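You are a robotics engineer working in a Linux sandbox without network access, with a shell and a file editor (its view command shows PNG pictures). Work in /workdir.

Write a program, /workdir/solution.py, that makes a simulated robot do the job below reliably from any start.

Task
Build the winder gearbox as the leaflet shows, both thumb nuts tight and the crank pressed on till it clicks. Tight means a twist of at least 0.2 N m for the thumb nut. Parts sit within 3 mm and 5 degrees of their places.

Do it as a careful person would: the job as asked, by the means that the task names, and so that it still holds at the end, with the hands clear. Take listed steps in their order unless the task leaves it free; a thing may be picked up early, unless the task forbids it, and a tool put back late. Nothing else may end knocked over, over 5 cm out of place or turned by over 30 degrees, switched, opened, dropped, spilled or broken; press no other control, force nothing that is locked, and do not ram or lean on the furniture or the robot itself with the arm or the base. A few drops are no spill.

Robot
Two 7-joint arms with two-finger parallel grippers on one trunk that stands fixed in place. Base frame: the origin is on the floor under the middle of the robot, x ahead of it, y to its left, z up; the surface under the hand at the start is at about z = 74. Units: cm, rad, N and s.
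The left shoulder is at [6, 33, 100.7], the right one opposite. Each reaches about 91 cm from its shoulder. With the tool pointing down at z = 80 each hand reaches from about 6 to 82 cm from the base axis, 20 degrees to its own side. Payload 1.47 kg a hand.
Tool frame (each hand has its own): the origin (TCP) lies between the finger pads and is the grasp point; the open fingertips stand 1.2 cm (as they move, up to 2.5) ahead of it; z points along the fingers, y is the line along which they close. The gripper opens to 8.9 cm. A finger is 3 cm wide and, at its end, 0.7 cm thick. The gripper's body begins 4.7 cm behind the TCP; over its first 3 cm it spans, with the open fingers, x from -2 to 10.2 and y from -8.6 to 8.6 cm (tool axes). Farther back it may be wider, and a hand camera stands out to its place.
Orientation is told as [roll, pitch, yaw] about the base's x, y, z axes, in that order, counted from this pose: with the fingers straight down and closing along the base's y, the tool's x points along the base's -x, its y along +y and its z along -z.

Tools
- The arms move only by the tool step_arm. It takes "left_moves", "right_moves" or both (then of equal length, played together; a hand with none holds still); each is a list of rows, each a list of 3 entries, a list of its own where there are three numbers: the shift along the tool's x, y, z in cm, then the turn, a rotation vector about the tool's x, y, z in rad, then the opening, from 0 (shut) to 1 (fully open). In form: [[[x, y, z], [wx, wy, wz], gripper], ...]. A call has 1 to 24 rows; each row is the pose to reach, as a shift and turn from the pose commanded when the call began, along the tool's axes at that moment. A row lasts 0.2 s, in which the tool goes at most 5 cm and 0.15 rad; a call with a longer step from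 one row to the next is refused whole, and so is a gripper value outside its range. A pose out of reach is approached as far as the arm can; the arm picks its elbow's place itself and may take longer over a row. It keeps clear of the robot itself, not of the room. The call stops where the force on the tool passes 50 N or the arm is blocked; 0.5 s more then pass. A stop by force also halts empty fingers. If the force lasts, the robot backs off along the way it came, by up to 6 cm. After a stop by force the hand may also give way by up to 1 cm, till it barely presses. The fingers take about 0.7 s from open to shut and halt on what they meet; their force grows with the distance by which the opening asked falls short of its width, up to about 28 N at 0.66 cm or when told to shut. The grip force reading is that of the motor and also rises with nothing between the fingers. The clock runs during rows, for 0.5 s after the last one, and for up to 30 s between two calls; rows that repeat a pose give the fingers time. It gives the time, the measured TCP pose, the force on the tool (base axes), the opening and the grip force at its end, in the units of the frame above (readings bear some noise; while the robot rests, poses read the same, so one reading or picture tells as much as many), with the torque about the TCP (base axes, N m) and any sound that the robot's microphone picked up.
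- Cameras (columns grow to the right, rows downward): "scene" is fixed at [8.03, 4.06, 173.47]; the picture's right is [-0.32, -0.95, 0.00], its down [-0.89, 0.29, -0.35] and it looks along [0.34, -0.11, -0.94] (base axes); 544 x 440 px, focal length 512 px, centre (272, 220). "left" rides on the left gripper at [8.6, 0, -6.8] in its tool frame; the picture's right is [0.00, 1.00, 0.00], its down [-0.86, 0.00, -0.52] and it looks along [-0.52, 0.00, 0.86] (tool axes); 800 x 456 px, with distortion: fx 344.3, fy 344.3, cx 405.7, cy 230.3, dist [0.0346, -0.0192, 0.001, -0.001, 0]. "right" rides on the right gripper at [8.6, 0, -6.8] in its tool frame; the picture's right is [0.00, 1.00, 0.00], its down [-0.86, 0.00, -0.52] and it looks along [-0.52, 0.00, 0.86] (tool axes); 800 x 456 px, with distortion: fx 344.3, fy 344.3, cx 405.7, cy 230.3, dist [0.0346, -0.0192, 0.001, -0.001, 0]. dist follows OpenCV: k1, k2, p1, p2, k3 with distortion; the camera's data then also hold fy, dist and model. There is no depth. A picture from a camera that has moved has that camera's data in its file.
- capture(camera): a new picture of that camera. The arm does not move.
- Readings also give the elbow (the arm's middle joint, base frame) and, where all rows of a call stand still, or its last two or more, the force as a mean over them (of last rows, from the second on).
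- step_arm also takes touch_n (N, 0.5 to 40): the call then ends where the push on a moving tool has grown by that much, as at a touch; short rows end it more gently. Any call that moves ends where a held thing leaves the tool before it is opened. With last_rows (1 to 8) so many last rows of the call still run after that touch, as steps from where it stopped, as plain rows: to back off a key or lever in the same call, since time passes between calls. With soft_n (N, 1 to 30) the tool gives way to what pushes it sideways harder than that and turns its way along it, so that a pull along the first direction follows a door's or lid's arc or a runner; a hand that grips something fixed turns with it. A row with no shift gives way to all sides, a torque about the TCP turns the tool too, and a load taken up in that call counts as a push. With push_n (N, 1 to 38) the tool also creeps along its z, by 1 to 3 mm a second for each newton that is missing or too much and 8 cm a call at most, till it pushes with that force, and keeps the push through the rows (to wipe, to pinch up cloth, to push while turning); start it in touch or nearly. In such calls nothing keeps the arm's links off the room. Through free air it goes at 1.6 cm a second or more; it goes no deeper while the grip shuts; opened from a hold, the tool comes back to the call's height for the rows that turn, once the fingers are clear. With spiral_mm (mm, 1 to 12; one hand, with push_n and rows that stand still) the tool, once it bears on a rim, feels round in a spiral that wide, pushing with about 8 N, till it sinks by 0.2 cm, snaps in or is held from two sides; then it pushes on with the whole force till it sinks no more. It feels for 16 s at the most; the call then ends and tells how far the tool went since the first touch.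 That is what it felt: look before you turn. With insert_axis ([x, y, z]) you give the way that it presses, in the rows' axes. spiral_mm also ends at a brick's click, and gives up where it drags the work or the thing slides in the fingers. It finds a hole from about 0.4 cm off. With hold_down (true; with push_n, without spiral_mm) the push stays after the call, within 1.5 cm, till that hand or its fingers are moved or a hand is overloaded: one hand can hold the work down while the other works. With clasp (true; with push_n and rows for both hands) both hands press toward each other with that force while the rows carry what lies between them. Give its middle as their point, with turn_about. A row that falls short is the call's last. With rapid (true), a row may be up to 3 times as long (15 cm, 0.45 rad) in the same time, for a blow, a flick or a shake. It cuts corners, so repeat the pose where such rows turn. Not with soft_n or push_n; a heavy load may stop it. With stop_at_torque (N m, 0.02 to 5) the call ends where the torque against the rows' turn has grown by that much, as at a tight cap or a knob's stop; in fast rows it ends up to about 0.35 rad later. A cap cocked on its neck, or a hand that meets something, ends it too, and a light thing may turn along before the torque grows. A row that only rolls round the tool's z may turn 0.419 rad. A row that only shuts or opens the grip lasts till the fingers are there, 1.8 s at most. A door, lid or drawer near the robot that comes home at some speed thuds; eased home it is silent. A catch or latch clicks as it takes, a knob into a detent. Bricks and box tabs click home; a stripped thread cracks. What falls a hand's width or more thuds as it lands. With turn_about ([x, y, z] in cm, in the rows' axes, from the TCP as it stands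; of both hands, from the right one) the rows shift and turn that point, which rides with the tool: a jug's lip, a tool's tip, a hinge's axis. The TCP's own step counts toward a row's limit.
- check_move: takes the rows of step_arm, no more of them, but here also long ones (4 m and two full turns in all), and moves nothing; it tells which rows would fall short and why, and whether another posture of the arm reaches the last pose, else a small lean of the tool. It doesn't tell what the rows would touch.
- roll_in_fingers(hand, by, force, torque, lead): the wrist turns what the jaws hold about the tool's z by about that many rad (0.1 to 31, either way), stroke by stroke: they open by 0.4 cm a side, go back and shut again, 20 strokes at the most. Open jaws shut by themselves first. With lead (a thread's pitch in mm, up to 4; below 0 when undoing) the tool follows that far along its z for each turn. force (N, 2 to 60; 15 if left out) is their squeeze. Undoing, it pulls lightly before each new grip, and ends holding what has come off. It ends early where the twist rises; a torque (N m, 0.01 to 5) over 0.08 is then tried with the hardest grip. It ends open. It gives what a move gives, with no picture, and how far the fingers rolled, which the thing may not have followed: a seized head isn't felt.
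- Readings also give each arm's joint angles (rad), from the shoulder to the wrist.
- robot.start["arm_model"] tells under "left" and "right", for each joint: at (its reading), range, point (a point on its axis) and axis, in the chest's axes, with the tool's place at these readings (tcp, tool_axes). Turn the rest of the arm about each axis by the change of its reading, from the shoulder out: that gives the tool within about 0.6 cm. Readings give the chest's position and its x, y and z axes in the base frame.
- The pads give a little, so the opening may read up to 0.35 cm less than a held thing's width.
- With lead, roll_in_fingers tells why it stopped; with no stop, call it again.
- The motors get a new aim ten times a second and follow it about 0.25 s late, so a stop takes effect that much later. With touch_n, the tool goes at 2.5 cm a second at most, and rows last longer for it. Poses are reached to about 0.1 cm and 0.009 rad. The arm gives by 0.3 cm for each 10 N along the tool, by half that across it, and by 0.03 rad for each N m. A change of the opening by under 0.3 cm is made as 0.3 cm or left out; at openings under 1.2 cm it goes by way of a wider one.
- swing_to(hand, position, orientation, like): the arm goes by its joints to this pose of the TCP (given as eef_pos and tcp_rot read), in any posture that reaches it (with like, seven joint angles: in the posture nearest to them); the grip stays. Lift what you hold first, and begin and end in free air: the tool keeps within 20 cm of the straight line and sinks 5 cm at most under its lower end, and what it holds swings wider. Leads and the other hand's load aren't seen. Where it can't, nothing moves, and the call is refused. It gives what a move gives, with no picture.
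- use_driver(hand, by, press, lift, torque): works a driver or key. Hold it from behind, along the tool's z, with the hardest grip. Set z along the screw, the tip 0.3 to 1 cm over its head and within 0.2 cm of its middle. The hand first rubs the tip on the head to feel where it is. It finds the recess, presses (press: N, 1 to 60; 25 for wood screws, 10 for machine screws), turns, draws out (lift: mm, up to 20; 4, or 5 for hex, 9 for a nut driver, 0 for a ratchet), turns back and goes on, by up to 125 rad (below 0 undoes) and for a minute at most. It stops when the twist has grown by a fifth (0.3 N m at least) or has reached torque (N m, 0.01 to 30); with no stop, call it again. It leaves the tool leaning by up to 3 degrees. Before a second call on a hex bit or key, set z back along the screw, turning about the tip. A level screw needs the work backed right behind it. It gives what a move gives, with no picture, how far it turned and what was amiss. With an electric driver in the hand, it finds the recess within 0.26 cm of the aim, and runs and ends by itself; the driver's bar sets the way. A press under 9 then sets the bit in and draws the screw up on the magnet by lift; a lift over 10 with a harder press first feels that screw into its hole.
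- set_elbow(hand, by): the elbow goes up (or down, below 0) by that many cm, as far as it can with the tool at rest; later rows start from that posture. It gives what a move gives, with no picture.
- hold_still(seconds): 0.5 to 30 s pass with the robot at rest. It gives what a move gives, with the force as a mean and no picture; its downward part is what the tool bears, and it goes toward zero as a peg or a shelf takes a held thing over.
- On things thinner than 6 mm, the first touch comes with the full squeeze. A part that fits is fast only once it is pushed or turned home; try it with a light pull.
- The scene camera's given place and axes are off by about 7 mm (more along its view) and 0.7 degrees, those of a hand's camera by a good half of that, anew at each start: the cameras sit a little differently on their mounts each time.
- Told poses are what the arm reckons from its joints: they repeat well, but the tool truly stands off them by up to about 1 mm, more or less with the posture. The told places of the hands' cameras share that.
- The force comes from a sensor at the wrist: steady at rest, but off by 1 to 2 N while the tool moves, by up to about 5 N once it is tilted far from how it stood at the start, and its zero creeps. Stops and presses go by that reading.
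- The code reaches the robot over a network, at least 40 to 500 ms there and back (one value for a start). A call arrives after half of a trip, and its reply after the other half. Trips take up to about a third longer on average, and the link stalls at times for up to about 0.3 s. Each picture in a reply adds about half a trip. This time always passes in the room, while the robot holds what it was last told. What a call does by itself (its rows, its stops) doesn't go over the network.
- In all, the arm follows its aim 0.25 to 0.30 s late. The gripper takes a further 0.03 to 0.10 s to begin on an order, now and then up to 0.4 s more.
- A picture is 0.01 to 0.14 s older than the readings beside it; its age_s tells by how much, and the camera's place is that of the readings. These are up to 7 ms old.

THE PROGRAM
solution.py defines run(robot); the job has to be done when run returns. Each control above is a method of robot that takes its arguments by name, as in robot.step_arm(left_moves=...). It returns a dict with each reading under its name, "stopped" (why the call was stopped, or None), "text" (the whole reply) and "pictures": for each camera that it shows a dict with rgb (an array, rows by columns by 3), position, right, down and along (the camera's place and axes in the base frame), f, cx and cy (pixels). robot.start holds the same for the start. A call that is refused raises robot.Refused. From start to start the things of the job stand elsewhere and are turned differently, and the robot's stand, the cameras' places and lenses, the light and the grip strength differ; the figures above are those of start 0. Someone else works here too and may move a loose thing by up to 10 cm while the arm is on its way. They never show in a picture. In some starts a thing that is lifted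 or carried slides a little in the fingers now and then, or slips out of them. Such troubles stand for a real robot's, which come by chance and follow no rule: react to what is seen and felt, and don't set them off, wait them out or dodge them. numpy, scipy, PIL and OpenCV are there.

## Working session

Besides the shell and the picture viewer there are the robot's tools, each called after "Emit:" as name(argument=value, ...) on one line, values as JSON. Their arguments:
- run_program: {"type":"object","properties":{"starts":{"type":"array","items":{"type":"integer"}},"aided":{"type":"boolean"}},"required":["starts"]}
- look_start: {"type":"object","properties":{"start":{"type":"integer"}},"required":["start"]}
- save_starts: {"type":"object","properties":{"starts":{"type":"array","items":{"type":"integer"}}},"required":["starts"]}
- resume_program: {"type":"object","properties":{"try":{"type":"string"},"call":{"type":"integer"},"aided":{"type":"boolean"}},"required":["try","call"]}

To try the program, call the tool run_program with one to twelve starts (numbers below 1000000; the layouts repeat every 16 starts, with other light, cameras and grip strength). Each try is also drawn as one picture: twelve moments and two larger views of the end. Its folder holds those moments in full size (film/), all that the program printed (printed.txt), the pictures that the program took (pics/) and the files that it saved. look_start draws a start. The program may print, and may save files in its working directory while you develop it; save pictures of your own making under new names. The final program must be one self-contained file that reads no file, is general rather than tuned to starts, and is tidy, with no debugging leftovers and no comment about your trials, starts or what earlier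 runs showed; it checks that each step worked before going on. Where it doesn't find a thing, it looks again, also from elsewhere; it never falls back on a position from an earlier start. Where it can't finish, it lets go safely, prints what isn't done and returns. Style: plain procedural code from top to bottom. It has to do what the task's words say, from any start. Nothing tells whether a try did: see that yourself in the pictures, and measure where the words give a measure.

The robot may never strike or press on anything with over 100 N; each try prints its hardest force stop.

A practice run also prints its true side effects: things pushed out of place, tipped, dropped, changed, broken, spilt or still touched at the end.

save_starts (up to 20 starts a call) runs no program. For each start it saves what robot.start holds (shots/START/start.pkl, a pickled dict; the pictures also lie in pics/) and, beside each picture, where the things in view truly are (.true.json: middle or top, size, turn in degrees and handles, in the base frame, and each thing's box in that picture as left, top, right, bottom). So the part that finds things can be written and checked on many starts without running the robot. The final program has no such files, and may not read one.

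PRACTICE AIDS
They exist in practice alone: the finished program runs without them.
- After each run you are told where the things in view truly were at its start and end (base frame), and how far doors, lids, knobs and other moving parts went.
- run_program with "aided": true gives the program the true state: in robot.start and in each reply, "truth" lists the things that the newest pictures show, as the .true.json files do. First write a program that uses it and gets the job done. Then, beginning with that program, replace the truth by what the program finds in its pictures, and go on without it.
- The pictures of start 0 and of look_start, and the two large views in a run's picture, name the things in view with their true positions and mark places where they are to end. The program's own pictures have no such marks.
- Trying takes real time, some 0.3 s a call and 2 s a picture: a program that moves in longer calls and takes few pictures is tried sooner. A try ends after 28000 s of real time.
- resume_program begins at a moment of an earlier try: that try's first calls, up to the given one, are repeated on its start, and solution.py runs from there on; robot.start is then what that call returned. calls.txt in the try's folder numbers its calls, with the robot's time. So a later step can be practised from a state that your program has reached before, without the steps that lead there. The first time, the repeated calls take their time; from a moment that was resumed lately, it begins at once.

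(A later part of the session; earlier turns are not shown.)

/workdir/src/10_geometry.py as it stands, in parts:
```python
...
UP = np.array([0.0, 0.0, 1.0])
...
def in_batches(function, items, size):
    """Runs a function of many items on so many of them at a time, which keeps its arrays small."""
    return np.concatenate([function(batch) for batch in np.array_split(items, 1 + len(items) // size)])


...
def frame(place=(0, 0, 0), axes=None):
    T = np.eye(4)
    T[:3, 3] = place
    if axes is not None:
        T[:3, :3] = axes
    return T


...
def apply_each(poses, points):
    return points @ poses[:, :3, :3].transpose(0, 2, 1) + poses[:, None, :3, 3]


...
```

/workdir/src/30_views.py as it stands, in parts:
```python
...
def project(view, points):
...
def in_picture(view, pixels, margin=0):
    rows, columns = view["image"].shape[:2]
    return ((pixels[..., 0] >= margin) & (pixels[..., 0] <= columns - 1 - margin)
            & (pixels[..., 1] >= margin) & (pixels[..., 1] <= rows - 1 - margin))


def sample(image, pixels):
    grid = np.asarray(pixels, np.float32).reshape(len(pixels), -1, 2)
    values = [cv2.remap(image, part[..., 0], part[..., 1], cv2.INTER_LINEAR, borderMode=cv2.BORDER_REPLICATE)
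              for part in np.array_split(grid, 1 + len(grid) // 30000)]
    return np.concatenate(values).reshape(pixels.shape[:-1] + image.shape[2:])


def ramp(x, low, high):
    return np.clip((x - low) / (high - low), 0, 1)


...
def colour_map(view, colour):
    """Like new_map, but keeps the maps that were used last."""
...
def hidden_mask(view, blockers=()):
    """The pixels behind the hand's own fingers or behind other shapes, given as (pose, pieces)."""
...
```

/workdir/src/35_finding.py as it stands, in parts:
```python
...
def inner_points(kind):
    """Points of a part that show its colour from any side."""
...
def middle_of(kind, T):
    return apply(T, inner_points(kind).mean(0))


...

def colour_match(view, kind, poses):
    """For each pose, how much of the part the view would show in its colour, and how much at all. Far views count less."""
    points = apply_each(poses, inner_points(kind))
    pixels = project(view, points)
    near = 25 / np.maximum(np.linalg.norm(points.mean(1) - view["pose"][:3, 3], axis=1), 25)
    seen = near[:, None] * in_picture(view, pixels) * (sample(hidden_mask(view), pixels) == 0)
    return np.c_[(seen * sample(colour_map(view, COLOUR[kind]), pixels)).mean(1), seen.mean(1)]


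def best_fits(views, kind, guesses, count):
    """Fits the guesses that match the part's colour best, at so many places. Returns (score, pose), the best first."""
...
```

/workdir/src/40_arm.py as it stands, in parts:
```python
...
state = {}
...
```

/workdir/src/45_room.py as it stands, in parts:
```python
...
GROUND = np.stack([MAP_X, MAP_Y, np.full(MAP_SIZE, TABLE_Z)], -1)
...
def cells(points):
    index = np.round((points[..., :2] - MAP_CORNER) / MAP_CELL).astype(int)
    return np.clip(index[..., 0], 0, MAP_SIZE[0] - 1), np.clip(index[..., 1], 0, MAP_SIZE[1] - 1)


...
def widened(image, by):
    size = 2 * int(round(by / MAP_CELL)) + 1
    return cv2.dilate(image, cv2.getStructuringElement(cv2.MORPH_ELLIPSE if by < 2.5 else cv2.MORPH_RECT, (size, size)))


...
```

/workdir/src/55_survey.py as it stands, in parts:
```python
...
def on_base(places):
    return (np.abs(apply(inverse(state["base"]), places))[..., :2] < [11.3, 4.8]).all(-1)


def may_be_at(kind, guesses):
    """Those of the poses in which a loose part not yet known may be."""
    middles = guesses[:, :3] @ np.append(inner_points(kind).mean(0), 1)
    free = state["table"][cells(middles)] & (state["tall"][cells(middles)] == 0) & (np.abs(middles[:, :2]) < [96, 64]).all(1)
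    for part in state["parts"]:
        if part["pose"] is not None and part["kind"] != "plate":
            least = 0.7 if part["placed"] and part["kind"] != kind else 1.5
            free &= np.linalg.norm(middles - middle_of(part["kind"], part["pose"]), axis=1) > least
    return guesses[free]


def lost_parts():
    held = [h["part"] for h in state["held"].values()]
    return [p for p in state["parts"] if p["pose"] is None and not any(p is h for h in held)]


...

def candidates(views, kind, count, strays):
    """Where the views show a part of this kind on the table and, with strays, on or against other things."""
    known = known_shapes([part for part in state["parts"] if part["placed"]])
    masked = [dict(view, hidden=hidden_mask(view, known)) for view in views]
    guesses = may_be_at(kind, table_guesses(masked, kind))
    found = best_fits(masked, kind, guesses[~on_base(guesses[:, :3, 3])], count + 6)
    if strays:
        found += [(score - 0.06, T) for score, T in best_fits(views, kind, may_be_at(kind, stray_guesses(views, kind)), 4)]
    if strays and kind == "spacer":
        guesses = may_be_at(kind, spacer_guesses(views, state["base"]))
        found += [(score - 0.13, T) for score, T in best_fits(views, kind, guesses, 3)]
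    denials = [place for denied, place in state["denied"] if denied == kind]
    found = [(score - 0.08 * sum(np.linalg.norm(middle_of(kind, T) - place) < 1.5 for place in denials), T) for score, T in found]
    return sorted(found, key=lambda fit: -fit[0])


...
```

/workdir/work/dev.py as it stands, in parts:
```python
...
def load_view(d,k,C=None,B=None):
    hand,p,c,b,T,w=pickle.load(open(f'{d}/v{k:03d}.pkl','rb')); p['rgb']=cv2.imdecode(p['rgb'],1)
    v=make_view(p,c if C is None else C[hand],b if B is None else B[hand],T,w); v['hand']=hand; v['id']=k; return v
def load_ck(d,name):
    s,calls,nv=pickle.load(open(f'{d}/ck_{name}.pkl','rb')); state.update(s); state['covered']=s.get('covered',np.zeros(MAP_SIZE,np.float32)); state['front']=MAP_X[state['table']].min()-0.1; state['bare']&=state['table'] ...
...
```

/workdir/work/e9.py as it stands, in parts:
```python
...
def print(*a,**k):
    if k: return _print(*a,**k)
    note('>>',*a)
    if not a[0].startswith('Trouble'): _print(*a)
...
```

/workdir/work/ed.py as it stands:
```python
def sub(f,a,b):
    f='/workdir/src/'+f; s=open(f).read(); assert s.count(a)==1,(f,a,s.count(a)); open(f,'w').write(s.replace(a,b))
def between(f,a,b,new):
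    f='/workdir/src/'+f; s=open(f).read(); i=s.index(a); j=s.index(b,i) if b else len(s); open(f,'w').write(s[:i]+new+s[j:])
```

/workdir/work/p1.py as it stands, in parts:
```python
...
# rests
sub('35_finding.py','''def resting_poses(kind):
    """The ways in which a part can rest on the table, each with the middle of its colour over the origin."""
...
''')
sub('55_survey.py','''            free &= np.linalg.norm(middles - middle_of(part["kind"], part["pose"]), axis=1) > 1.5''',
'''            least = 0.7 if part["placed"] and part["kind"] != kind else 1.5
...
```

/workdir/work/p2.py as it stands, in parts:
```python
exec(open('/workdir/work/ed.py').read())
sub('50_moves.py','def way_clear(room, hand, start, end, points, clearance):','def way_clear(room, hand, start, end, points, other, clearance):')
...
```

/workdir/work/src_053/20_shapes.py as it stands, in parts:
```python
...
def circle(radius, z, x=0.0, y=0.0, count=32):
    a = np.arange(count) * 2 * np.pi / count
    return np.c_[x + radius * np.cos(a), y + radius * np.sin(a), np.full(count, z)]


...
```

View /workdir/work/m.png

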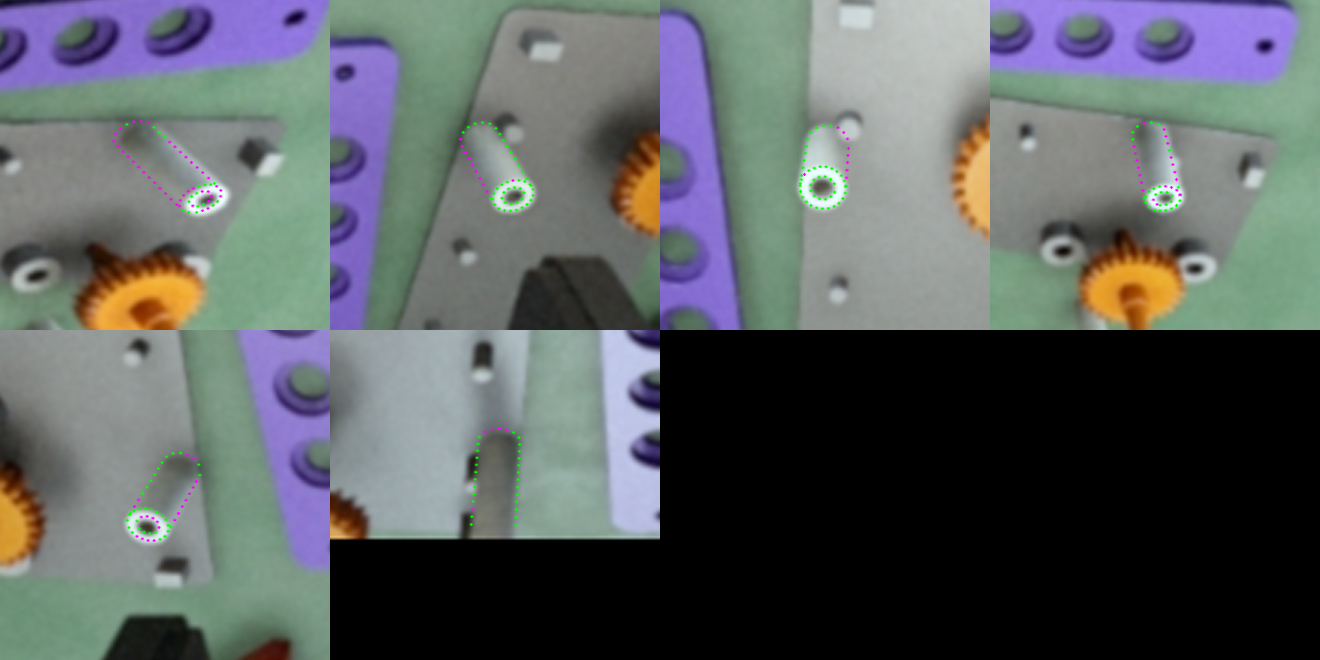

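```bash
cd /workdir && cat > /tmp/q2.py <<'EOF'
exec(open('/workdir/work/dev.py').read())
def ring(views,poses):
    tot,cnt=np.zeros(len(poses)),np.zeros(len(poses))
    for view in views:
        hole,rim,out=[project(view,apply_each(poses,circle(r,4.0,count=8))) for r in (0.15,0.62,1.0)]
        b=colour_map(view,'bright'); R=sample(b,rim)
        seen=in_picture(view,rim).all(1)&(sample(hidden_mask(view),rim).max(1)==0)
        step=np.minimum(R-sample(b,out),R-sample(b,hole))*sample(colour_map(view,'white'),rim)
        tot+=ramp(step,0.02,0.15).mean(1)*seen; cnt+=seen
    return tot/(cnt+1)
for d in ['053_start476','049_start428','042_start423','042_start327','049_start429','053_start475','053_start470','053_start464']:
    d='/workdir/runs/'+d; n=load_ck(d,'0'); 
    vs=[load_view(d,k,state['correction'],state['balance']) for k in range(1,17)]
    was=[p['pose'][:3,3].round(1) for p in state['parts'] if p['kind']=='spacer']
    for p in state['parts']:
        if p['kind']=='spacer': p['pose']=None
    t=time.process_time()
    m=widened((state['table']&~state['bare']&(state['tall']==0)).astype(np.uint8),0.75)>0
    poses=np.array([frame(p+UP*z) for p in GROUND[m] for z in (0,0.25)])
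    poses=may_be_at('spacer',poses); poses=poses[~on_base(poses[:,:3,3])]
    c=in_batches(lambda b:ring(vs,b),poses,8000); o=np.argsort(-c)[:25]
    print(d,was,len(poses),round(time.process_time()-t,1))
    print('  ',[(*poses[k,:3,3].tolist(),round(c[k],2).item()) for k in o[:8]])
    print('  ',[(round(s,2).item(),T[:3,3].round(1).tolist()) for s,T in best_fits(vs,'spacer',poses[o],4)])
EOF
python /tmp/q2.py
```

```text
/workdir/runs/053_start476 [array([73. , 23.5, 74. ]), array([50. , 12.1, 74.8])] 34737 2.3
   [(59.75, 24.25, 74.25, 0.71), (73.0, 23.5, 74.0, 0.67), (59.5, 24.25, 74.25, 0.65), (73.0, 23.75, 74.0, 0.61), (72.75, 23.5, 74.25, 0.52), (59.75, 24.5, 74.25, 0.52), (72.75, 23.5, 74.0, 0.48), (59.5, 24.5, 74.25, 0.46)]
   [(0.77, [73.0, 23.5, 74.0]), (0.77, [59.6, 24.3, 74.3])]
/workdir/runs/049_start428 [array([73.3, 23.7, 73.8]), array([59.7, 24.4, 74.3])] 38630 2.6
   [(60.0, 24.5, 74.25, 0.75), (59.75, 24.5, 74.25, 0.6), (73.25, 23.75, 74.0, 0.52), (73.5, 23.75, 74.0, 0.52), (60.0, 24.75, 74.25, 0.49), (60.25, 24.75, 74.0, 0.47), (60.0, 24.75, 74.0, 0.46), (60.25, 24.5, 74.25, 0.44)]
   [(0.78, [73.3, 23.7, 73.8]), (0.73, [59.8, 24.5, 74.3])]
/workdir/runs/042_start423 [array([ 57. , -27.7,  73.9]), array([68.5, 13.2, 74.2])] 45688 2.8
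   [(57.0, -27.5, 74.0, 0.78), (68.75, 13.25, 74.25, 0.69), (68.75, 13.5, 74.25, 0.67), (57.0, -27.75, 74.0, 0.65), (68.75, 13.5, 74.0, 0.54), (69.0, 13.5, 74.0, 0.52), (68.5, 13.25, 74.25, 0.52), (57.0, -27.25, 74.25, 0.51)]
   [(0.88, [57.0, -27.7, 73.9]), (0.72, [68.5, 13.2, 74.3])]
/workdir/runs/042_start327 [array([ 57.1, -27.7,  74.1]), array([68.9, 13.1, 74.3])] 47079 2.9
   [(69.0, 13.25, 74.25, 0.8), (57.0, -27.75, 74.0, 0.78), (57.25, -27.75, 74.0, 0.75), (69.0, 13.0, 74.25, 0.63), (68.75, 13.25, 74.25, 0.62), (57.0, -27.5, 74.0, 0.61), (57.0, -27.5, 74.25, 0.58), (57.25, -27.5, 74.0, 0.55)]
   [(0.91, [57.1, -27.7, 74.1]), (0.84, [68.8, 13.1, 74.3])]
/workdir/runs/049_start429 [array([43.3, 16.4, 74. ]), array([39.4,  0.3, 74. ])] 49001 2.9
   [(43.25, 16.5, 74.0, 0.87), (39.25, 0.25, 74.0, 0.82), (39.5, 0.25, 74.0, 0.79), (39.5, 0.5, 74.0, 0.77), (39.25, 0.5, 74.0, 0.76), (43.5, 16.5, 74.0, 0.75), (43.25, 16.25, 74.0, 0.74), (39.5, 0.25, 74.25, 0.7)]
   [(0.92, [43.3, 16.4, 74.0]), (0.9, [39.4, 0.3, 74.0])]
/workdir/runs/053_start475 [array([71.2,  4.9, 74. ]), array([72.5, 25.3, 73.9])] 40337 2.7
   [(71.25, 5.0, 74.0, 0.75), (72.5, 25.25, 74.0, 0.67), (71.0, 5.0, 74.0, 0.66), (71.25, 4.75, 74.0, 0.62), (72.75, 25.25, 74.0, 0.55), (71.0, 4.75, 74.0, 0.52), (72.5, 25.5, 74.0, 0.49), (71.0, 4.75, 74.25, 0.46)]
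   [(0.79, [72.5, 25.3, 74.0]), (0.79, [71.2, 4.9, 74.0])]
/workdir/runs/053_start470 [array([52.3,  1.4, 74.1]), array([66.6, 30.9, 74. ])] 39911 2.7
   [(52.25, 1.5, 74.0, 0.9), (52.25, 1.25, 74.0, 0.88), (52.25, 1.25, 74.25, 0.72), (52.25, 1.5, 74.25, 0.59), (52.5, 1.25, 74.25, 0.53), (52.5, 1.5, 74.0, 0.48), (52.5, 1.25, 74.0, 0.48), (52.5, 1.5, 74.25, 0.43)]
   [(0.92, [52.3, 1.4, 74.1]), (0.34, [72.6, 18.1, 74.2])]
/workdir/runs/053_start464 [array([37.5, -6. , 74. ]), array([57.6, 12.9, 74. ])] 40349 2.8
   [(37.5, -6.0, 74.0, 0.89), (37.75, -6.0, 74.0, 0.74), (37.75, -6.0, 74.25, 0.61), (37.5, -6.0, 74.25, 0.58), (37.5, -6.25, 74.0, 0.54), (37.5, -5.75, 74.0, 0.54), (37.5, -5.75, 74.25, 0.45), (37.25, -6.0, 74.0, 0.42)]
   [(0.87, [37.5, -6.0, 74.0]), (0.39, [50.3, 19.5, 74.0])]
```

```bash
cd /workdir && python - <<'EOF'
exec(open('/workdir/work/ed.py').read())
sub('35_finding.py','def colour_match(view','''def ring_contrast(views, poses):
    """For each pose of a standing spacer, how clearly its top would show as a white ring."""
    contrast, sights = np.zeros(len(poses)), np.ones(len(poses))
    for view in views:
        hole, ring, outside = [project(view, apply_each(poses, circle(radius, 4.0, count=8))) for radius in (0.15, 0.62, 1.0)]
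        bright = colour_map(view, "bright")
        step = sample(bright, ring) - np.maximum(sample(bright, hole), sample(bright, outside))
        seen = (in_picture(view, ring) & (sample(hidden_mask(view), ring) == 0)).all(1)
        contrast += seen * ramp(step * sample(colour_map(view, "white"), ring), 0.02, 0.15).mean(1)
        sights += seen
    return contrast / sights


def colour_match(view''')
sub('55_survey.py','def candidates(views','''def standing_spacers(views):
    """Likely poses of a spacer that stands where the table is covered; it may not stand out from a pale thing."""
    covered = widened((state["table"] & ~state["bare"]).astype(np.uint8), 0.75) > 0
    places = np.vstack([GROUND[covered] + UP * z for z in (0, 0.25)])
    poses = np.array([frame(place) for place in places[is_free("spacer", places + 3 * UP) & ~on_base(places)]])
    return poses[np.argsort(-in_batches(lambda batch: ring_contrast(views, batch), poses, 8000))[:60]]


def candidates(views''')
between('55_survey.py','def may_be_at','def lost_parts','''def is_free(kind, middles):
    """At which of these places a loose part not yet known may have its middle."""
    free = state["table"][cells(middles)] & (state["tall"][cells(middles)] == 0) & (np.abs(middles[:, :2]) < [96, 64]).all(1)
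    for part in state["parts"]:
        if part["pose"] is not None and part["kind"] != "plate":
            least = 0.7 if part["placed"] and part["kind"] != kind else 1.5
            free &= np.linalg.norm(middles - middle_of(part["kind"], part["pose"]), axis=1) > least
    return free


def may_be_at(kind, guesses):
    return guesses[is_free(kind, guesses[:, :3] @ np.append(inner_points(kind).mean(0), 1))]


''')
sub('55_survey.py','''count + 6)
''','''count + 6)
    if kind == "spacer":
        found += best_fits(masked, kind, standing_spacers(masked), count + 1)
''')
EOF
cat > /tmp/q2.py <<'EOF'
exec(open('/workdir/work/dev.py').read())
import resource
for d,ids in [('053_start476',range(1,17)),('049_start428',range(1,17)),('042_start423',range(1,17)),('053_start470',range(1,17)),('053_start476',range(17,20)),('053_start476',range(20,23)),('053_start476',range(23,26)),('053_start476',range(71,79)),('053_start476',range(97,100)),('053_start476',range(100,103)),('053_start476',range(103,106))]:
    d='/workdir/runs/'+d; n=load_ck(d,'0'); t=time.process_time()
    vs=[load_view(d,k,state['correction'],state['balance']) for k in ids]
    for p in state['parts']:
        if p['kind']=='spacer': p['pose']=None
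    print(d,ids,[(round(s,2).item(),T[:3,3].round(1).tolist(),round(T[2,2].item(),1)) for s,T in candidates(vs,'spacer',2,False)[:5]],round(time.process_time()-t,1),resource.getrusage(0).ru_maxrss//1024)
EOF
python /tmp/q2.py; work/rs.sh e9 none 0 15
```

```text
/workdir/runs/053_start476 range(1, 17) [(0.77, [73.0, 23.5, 74.0], 1.0), (0.77, [73.0, 23.5, 74.0], 1.0), (0.58, [84.0, 4.5, 74.8], -0.0), (0.53, [59.1, 25.7, 74.5], 1.0), (0.47, [61.9, 12.1, 74.8], 0.0)] 6.7 240
/workdir/runs/049_start428 range(1, 17) [(0.78, [73.3, 23.7, 73.8], 1.0), (0.74, [59.8, 24.5, 74.3], 1.0), (0.73, [73.3, 23.7, 73.8], 1.0), (0.64, [59.9, 24.3, 74.2], 1.0), (0.51, [85.5, 13.0, 74.8], 0.0)] 7.3 240
/workdir/runs/042_start423 range(1, 17) [(0.88, [57.0, -27.7, 73.9], 1.0), (0.88, [57.0, -27.7, 73.9], 1.0), (0.69, [68.5, 13.2, 74.2], 1.0), (0.58, [56.6, -30.8, 74.8], -0.0), (0.56, [87.0, -4.5, 74.8], -0.0)] 6.2 241
/workdir/runs/053_start470 range(1, 17) [(0.92, [52.3, 1.4, 74.1], 1.0), (0.92, [52.3, 1.4, 74.1], 1.0), (0.81, [66.6, 30.9, 74.0], 1.0), (0.51, [84.2, -18.2, 74.4], 1.0), (0.48, [75.2, 8.1, 74.8], 0.0)] 6.8 241
/workdir/runs/053_start476 range(17, 20) [(0.48, [82.9, -2.2, 74.3], 1.0), (0.38, [53.4, -35.0, 73.9], 1.0), (0.34, [64.7, -29.1, 73.8], 1.0), (0.33, [56.0, -23.8, 74.0], 1.0), (0.28, [55.6, -23.8, 73.8], 1.0)] 1.0 241
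/workdir/runs/053_start476 range(20, 23) [(0.44, [53.2, -7.2, 74.8], -0.0), (0.28, [52.2, -35.5, 74.0], 1.0), (0.21, [49.5, 19.1, 74.8], -0.0), (0.0, [44.5, 24.4, 74.8], 0.0)] 1.1 241
/workdir/runs/053_start476 range(23, 26) [(0.65, [50.0, 12.1, 74.8], -0.0), (0.49, [53.7, -6.3, 74.8], 0.0), (0.42, [54.7, -6.4, 74.2], 1.0), (0.39, [42.4, 15.4, 74.8], 0.0), (0.34, [63.0, 10.5, 74.0], 1.0)] 1.8 241
/workdir/runs/053_start476 range(71, 79) [(0.53, [82.4, -10.4, 74.3], 1.0), (0.49, [59.3, 25.4, 74.4], 1.0), (0.47, [84.9, 12.7, 74.8], -0.0), (0.47, [83.9, 4.1, 74.8], -0.0), (0.42, [64.8, 10.5, 74.8], -0.0)] 4.6 241
/workdir/runs/053_start476 range(97, 100) [(0.53, [82.3, -7.6, 74.0], 1.0), (0.51, [81.5, -10.6, 74.0], 1.0), (0.49, [83.8, 3.2, 74.8], -0.0), (0.42, [68.9, 14.9, 74.8], -0.0), (0.41, [66.8, 20.9, 73.7], 1.0)] 2.1 241
/workdir/runs/053_start476 range(100, 103) [(0.85, [59.8, 24.0, 74.0], 1.0), (0.53, [38.0, 14.5, 74.8], 0.0), (0.53, [43.8, 49.4, 74.8], -0.0), (0.49, [67.6, 16.6, 74.8], 0.0), (0.48, [60.3, 49.3, 74.8], 0.0)] 2.2 241
/workdir/runs/053_start476 range(103, 106) [(0.8, [59.6, 24.2, 74.3], 1.0), (0.79, [59.6, 24.2, 74.3], 1.0), (0.78, [81.6, -15.5, 74.8], -0.0), (0.51, [83.9, 10.1, 74.3], 1.0), (0.51, [63.7, 12.3, 74.8], 0.0)] 2.6 241
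```

```bash
cd /workdir && ls runs | tail -2 && python - <<'EOF'
exec(open('/workdir/work/ed.py').read())
sub('55_survey.py','''    return poses[np.argsort(-in_batches(lambda batch: ring_contrast(views, batch), poses, 8000))[:60]]
''','''    contrast, best = in_batches(lambda batch: ring_contrast(views, batch), poses, 8000), []
    while contrast.max() > 0.25 and len(best) < 4:
        best.append(contrast.argmax())
        contrast[np.linalg.norm(poses[:, :3, 3] - poses[best[-1], :3, 3], axis=1) < 1.5] = 0
    return poses[best]
''')
EOF
python /tmp/q2.py; work/rs.sh e9 none 0 15; awk 'length>130{print FILENAME": "FNR}' src/*.py
```

```text
053_start477
053_start479
/workdir/runs/053_start476 range(1, 17) [(0.8, [73.0, 23.5, 73.9], 1.0), (0.77, [73.0, 23.5, 74.0], 1.0), (0.76, [59.6, 24.3, 74.3], 1.0), (0.58, [84.0, 4.5, 74.8], -0.0), (0.47, [61.9, 12.1, 74.8], 0.0)] 6.4 233
/workdir/runs/049_start428 range(1, 17) [(0.74, [73.3, 23.7, 73.8], 1.0), (0.73, [73.3, 23.7, 73.8], 1.0), (0.7, [59.8, 24.5, 74.3], 1.0), (0.64, [59.9, 24.3, 74.2], 1.0), (0.51, [85.5, 13.0, 74.8], 0.0)] 7.8 240
/workdir/runs/042_start423 range(1, 17) [(0.88, [57.0, -27.7, 73.9], 1.0), (0.88, [57.0, -27.7, 73.9], 1.0), (0.72, [68.7, 13.3, 74.3], 1.0), (0.69, [68.5, 13.2, 74.2], 1.0), (0.58, [56.6, -30.8, 74.8], -0.0)] 4.8 248
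/workdir/runs/053_start470 range(1, 17) [(0.92, [52.3, 1.4, 74.1], 1.0), (0.92, [52.3, 1.4, 74.1], 1.0), (0.81, [66.6, 30.9, 74.0], 1.0), (0.48, [75.2, 8.1, 74.8], 0.0), (0.48, [65.7, 20.8, 74.8], -0.0)] 6.1 248
/workdir/runs/053_start476 range(17, 20) [(0.34, [64.7, -29.1, 73.8], 1.0), (0.28, [55.6, -23.8, 73.8], 1.0), (0.0, [69.3, 9.0, 74.8], 0.0), (0.0, [46.6, -47.6, 74.0], 1.0), (0.0, [57.2, 9.3, 74.8], 0.0)] 1.0 248
/workdir/runs/053_start476 range(20, 23) [(0.44, [53.2, -7.2, 74.8], -0.0), (0.21, [49.5, 19.1, 74.8], -0.0), (0.0, [44.5, 24.4, 74.8], 0.0)] 1.0 248
/workdir/runs/053_start476 range(23, 26) [(0.65, [50.0, 12.1, 74.8], -0.0), (0.49, [53.7, -6.3, 74.8], 0.0), (0.42, [54.7, -6.4, 74.2], 1.0), (0.39, [42.4, 15.4, 74.8], 0.0), (0.31, [39.0, 32.0, 74.8], -0.0)] 1.8 248
/workdir/runs/053_start476 range(71, 79) [(0.65, [59.6, 24.3, 74.4], 1.0), (0.47, [84.9, 12.7, 74.8], -0.0), (0.47, [83.9, 4.1, 74.8], -0.0), (0.42, [64.8, 10.5, 74.8], -0.0), (0.42, [66.2, 30.8, 74.8], -0.0)] 5.0 248
/workdir/runs/053_start476 range(97, 100) [(0.66, [59.5, 24.3, 74.2], 1.0), (0.49, [83.8, 3.2, 74.8], -0.0), (0.42, [68.9, 14.9, 74.8], -0.0), (0.41, [66.8, 20.9, 73.7], 1.0), (0.41, [58.8, 29.7, 74.8], 0.0)] 2.5 248
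/workdir/runs/053_start476 range(100, 103) [(0.85, [59.8, 24.0, 74.0], 1.0), (0.53, [38.0, 14.5, 74.8], 0.0), (0.53, [43.8, 49.4, 74.8], -0.0), (0.49, [67.6, 16.6, 74.8], 0.0), (0.48, [60.3, 49.3, 74.8], 0.0)] 2.9 248
/workdir/runs/053_start476 range(103, 106) [(0.8, [59.6, 24.2, 74.3], 1.0), (0.78, [81.6, -15.5, 74.8], -0.0), (0.78, [59.6, 24.2, 74.3], 1.0), (0.51, [63.7, 12.3, 74.8], 0.0), (0.46, [60.0, 25.7, 74.8], 0.0)] 2.7 248
```

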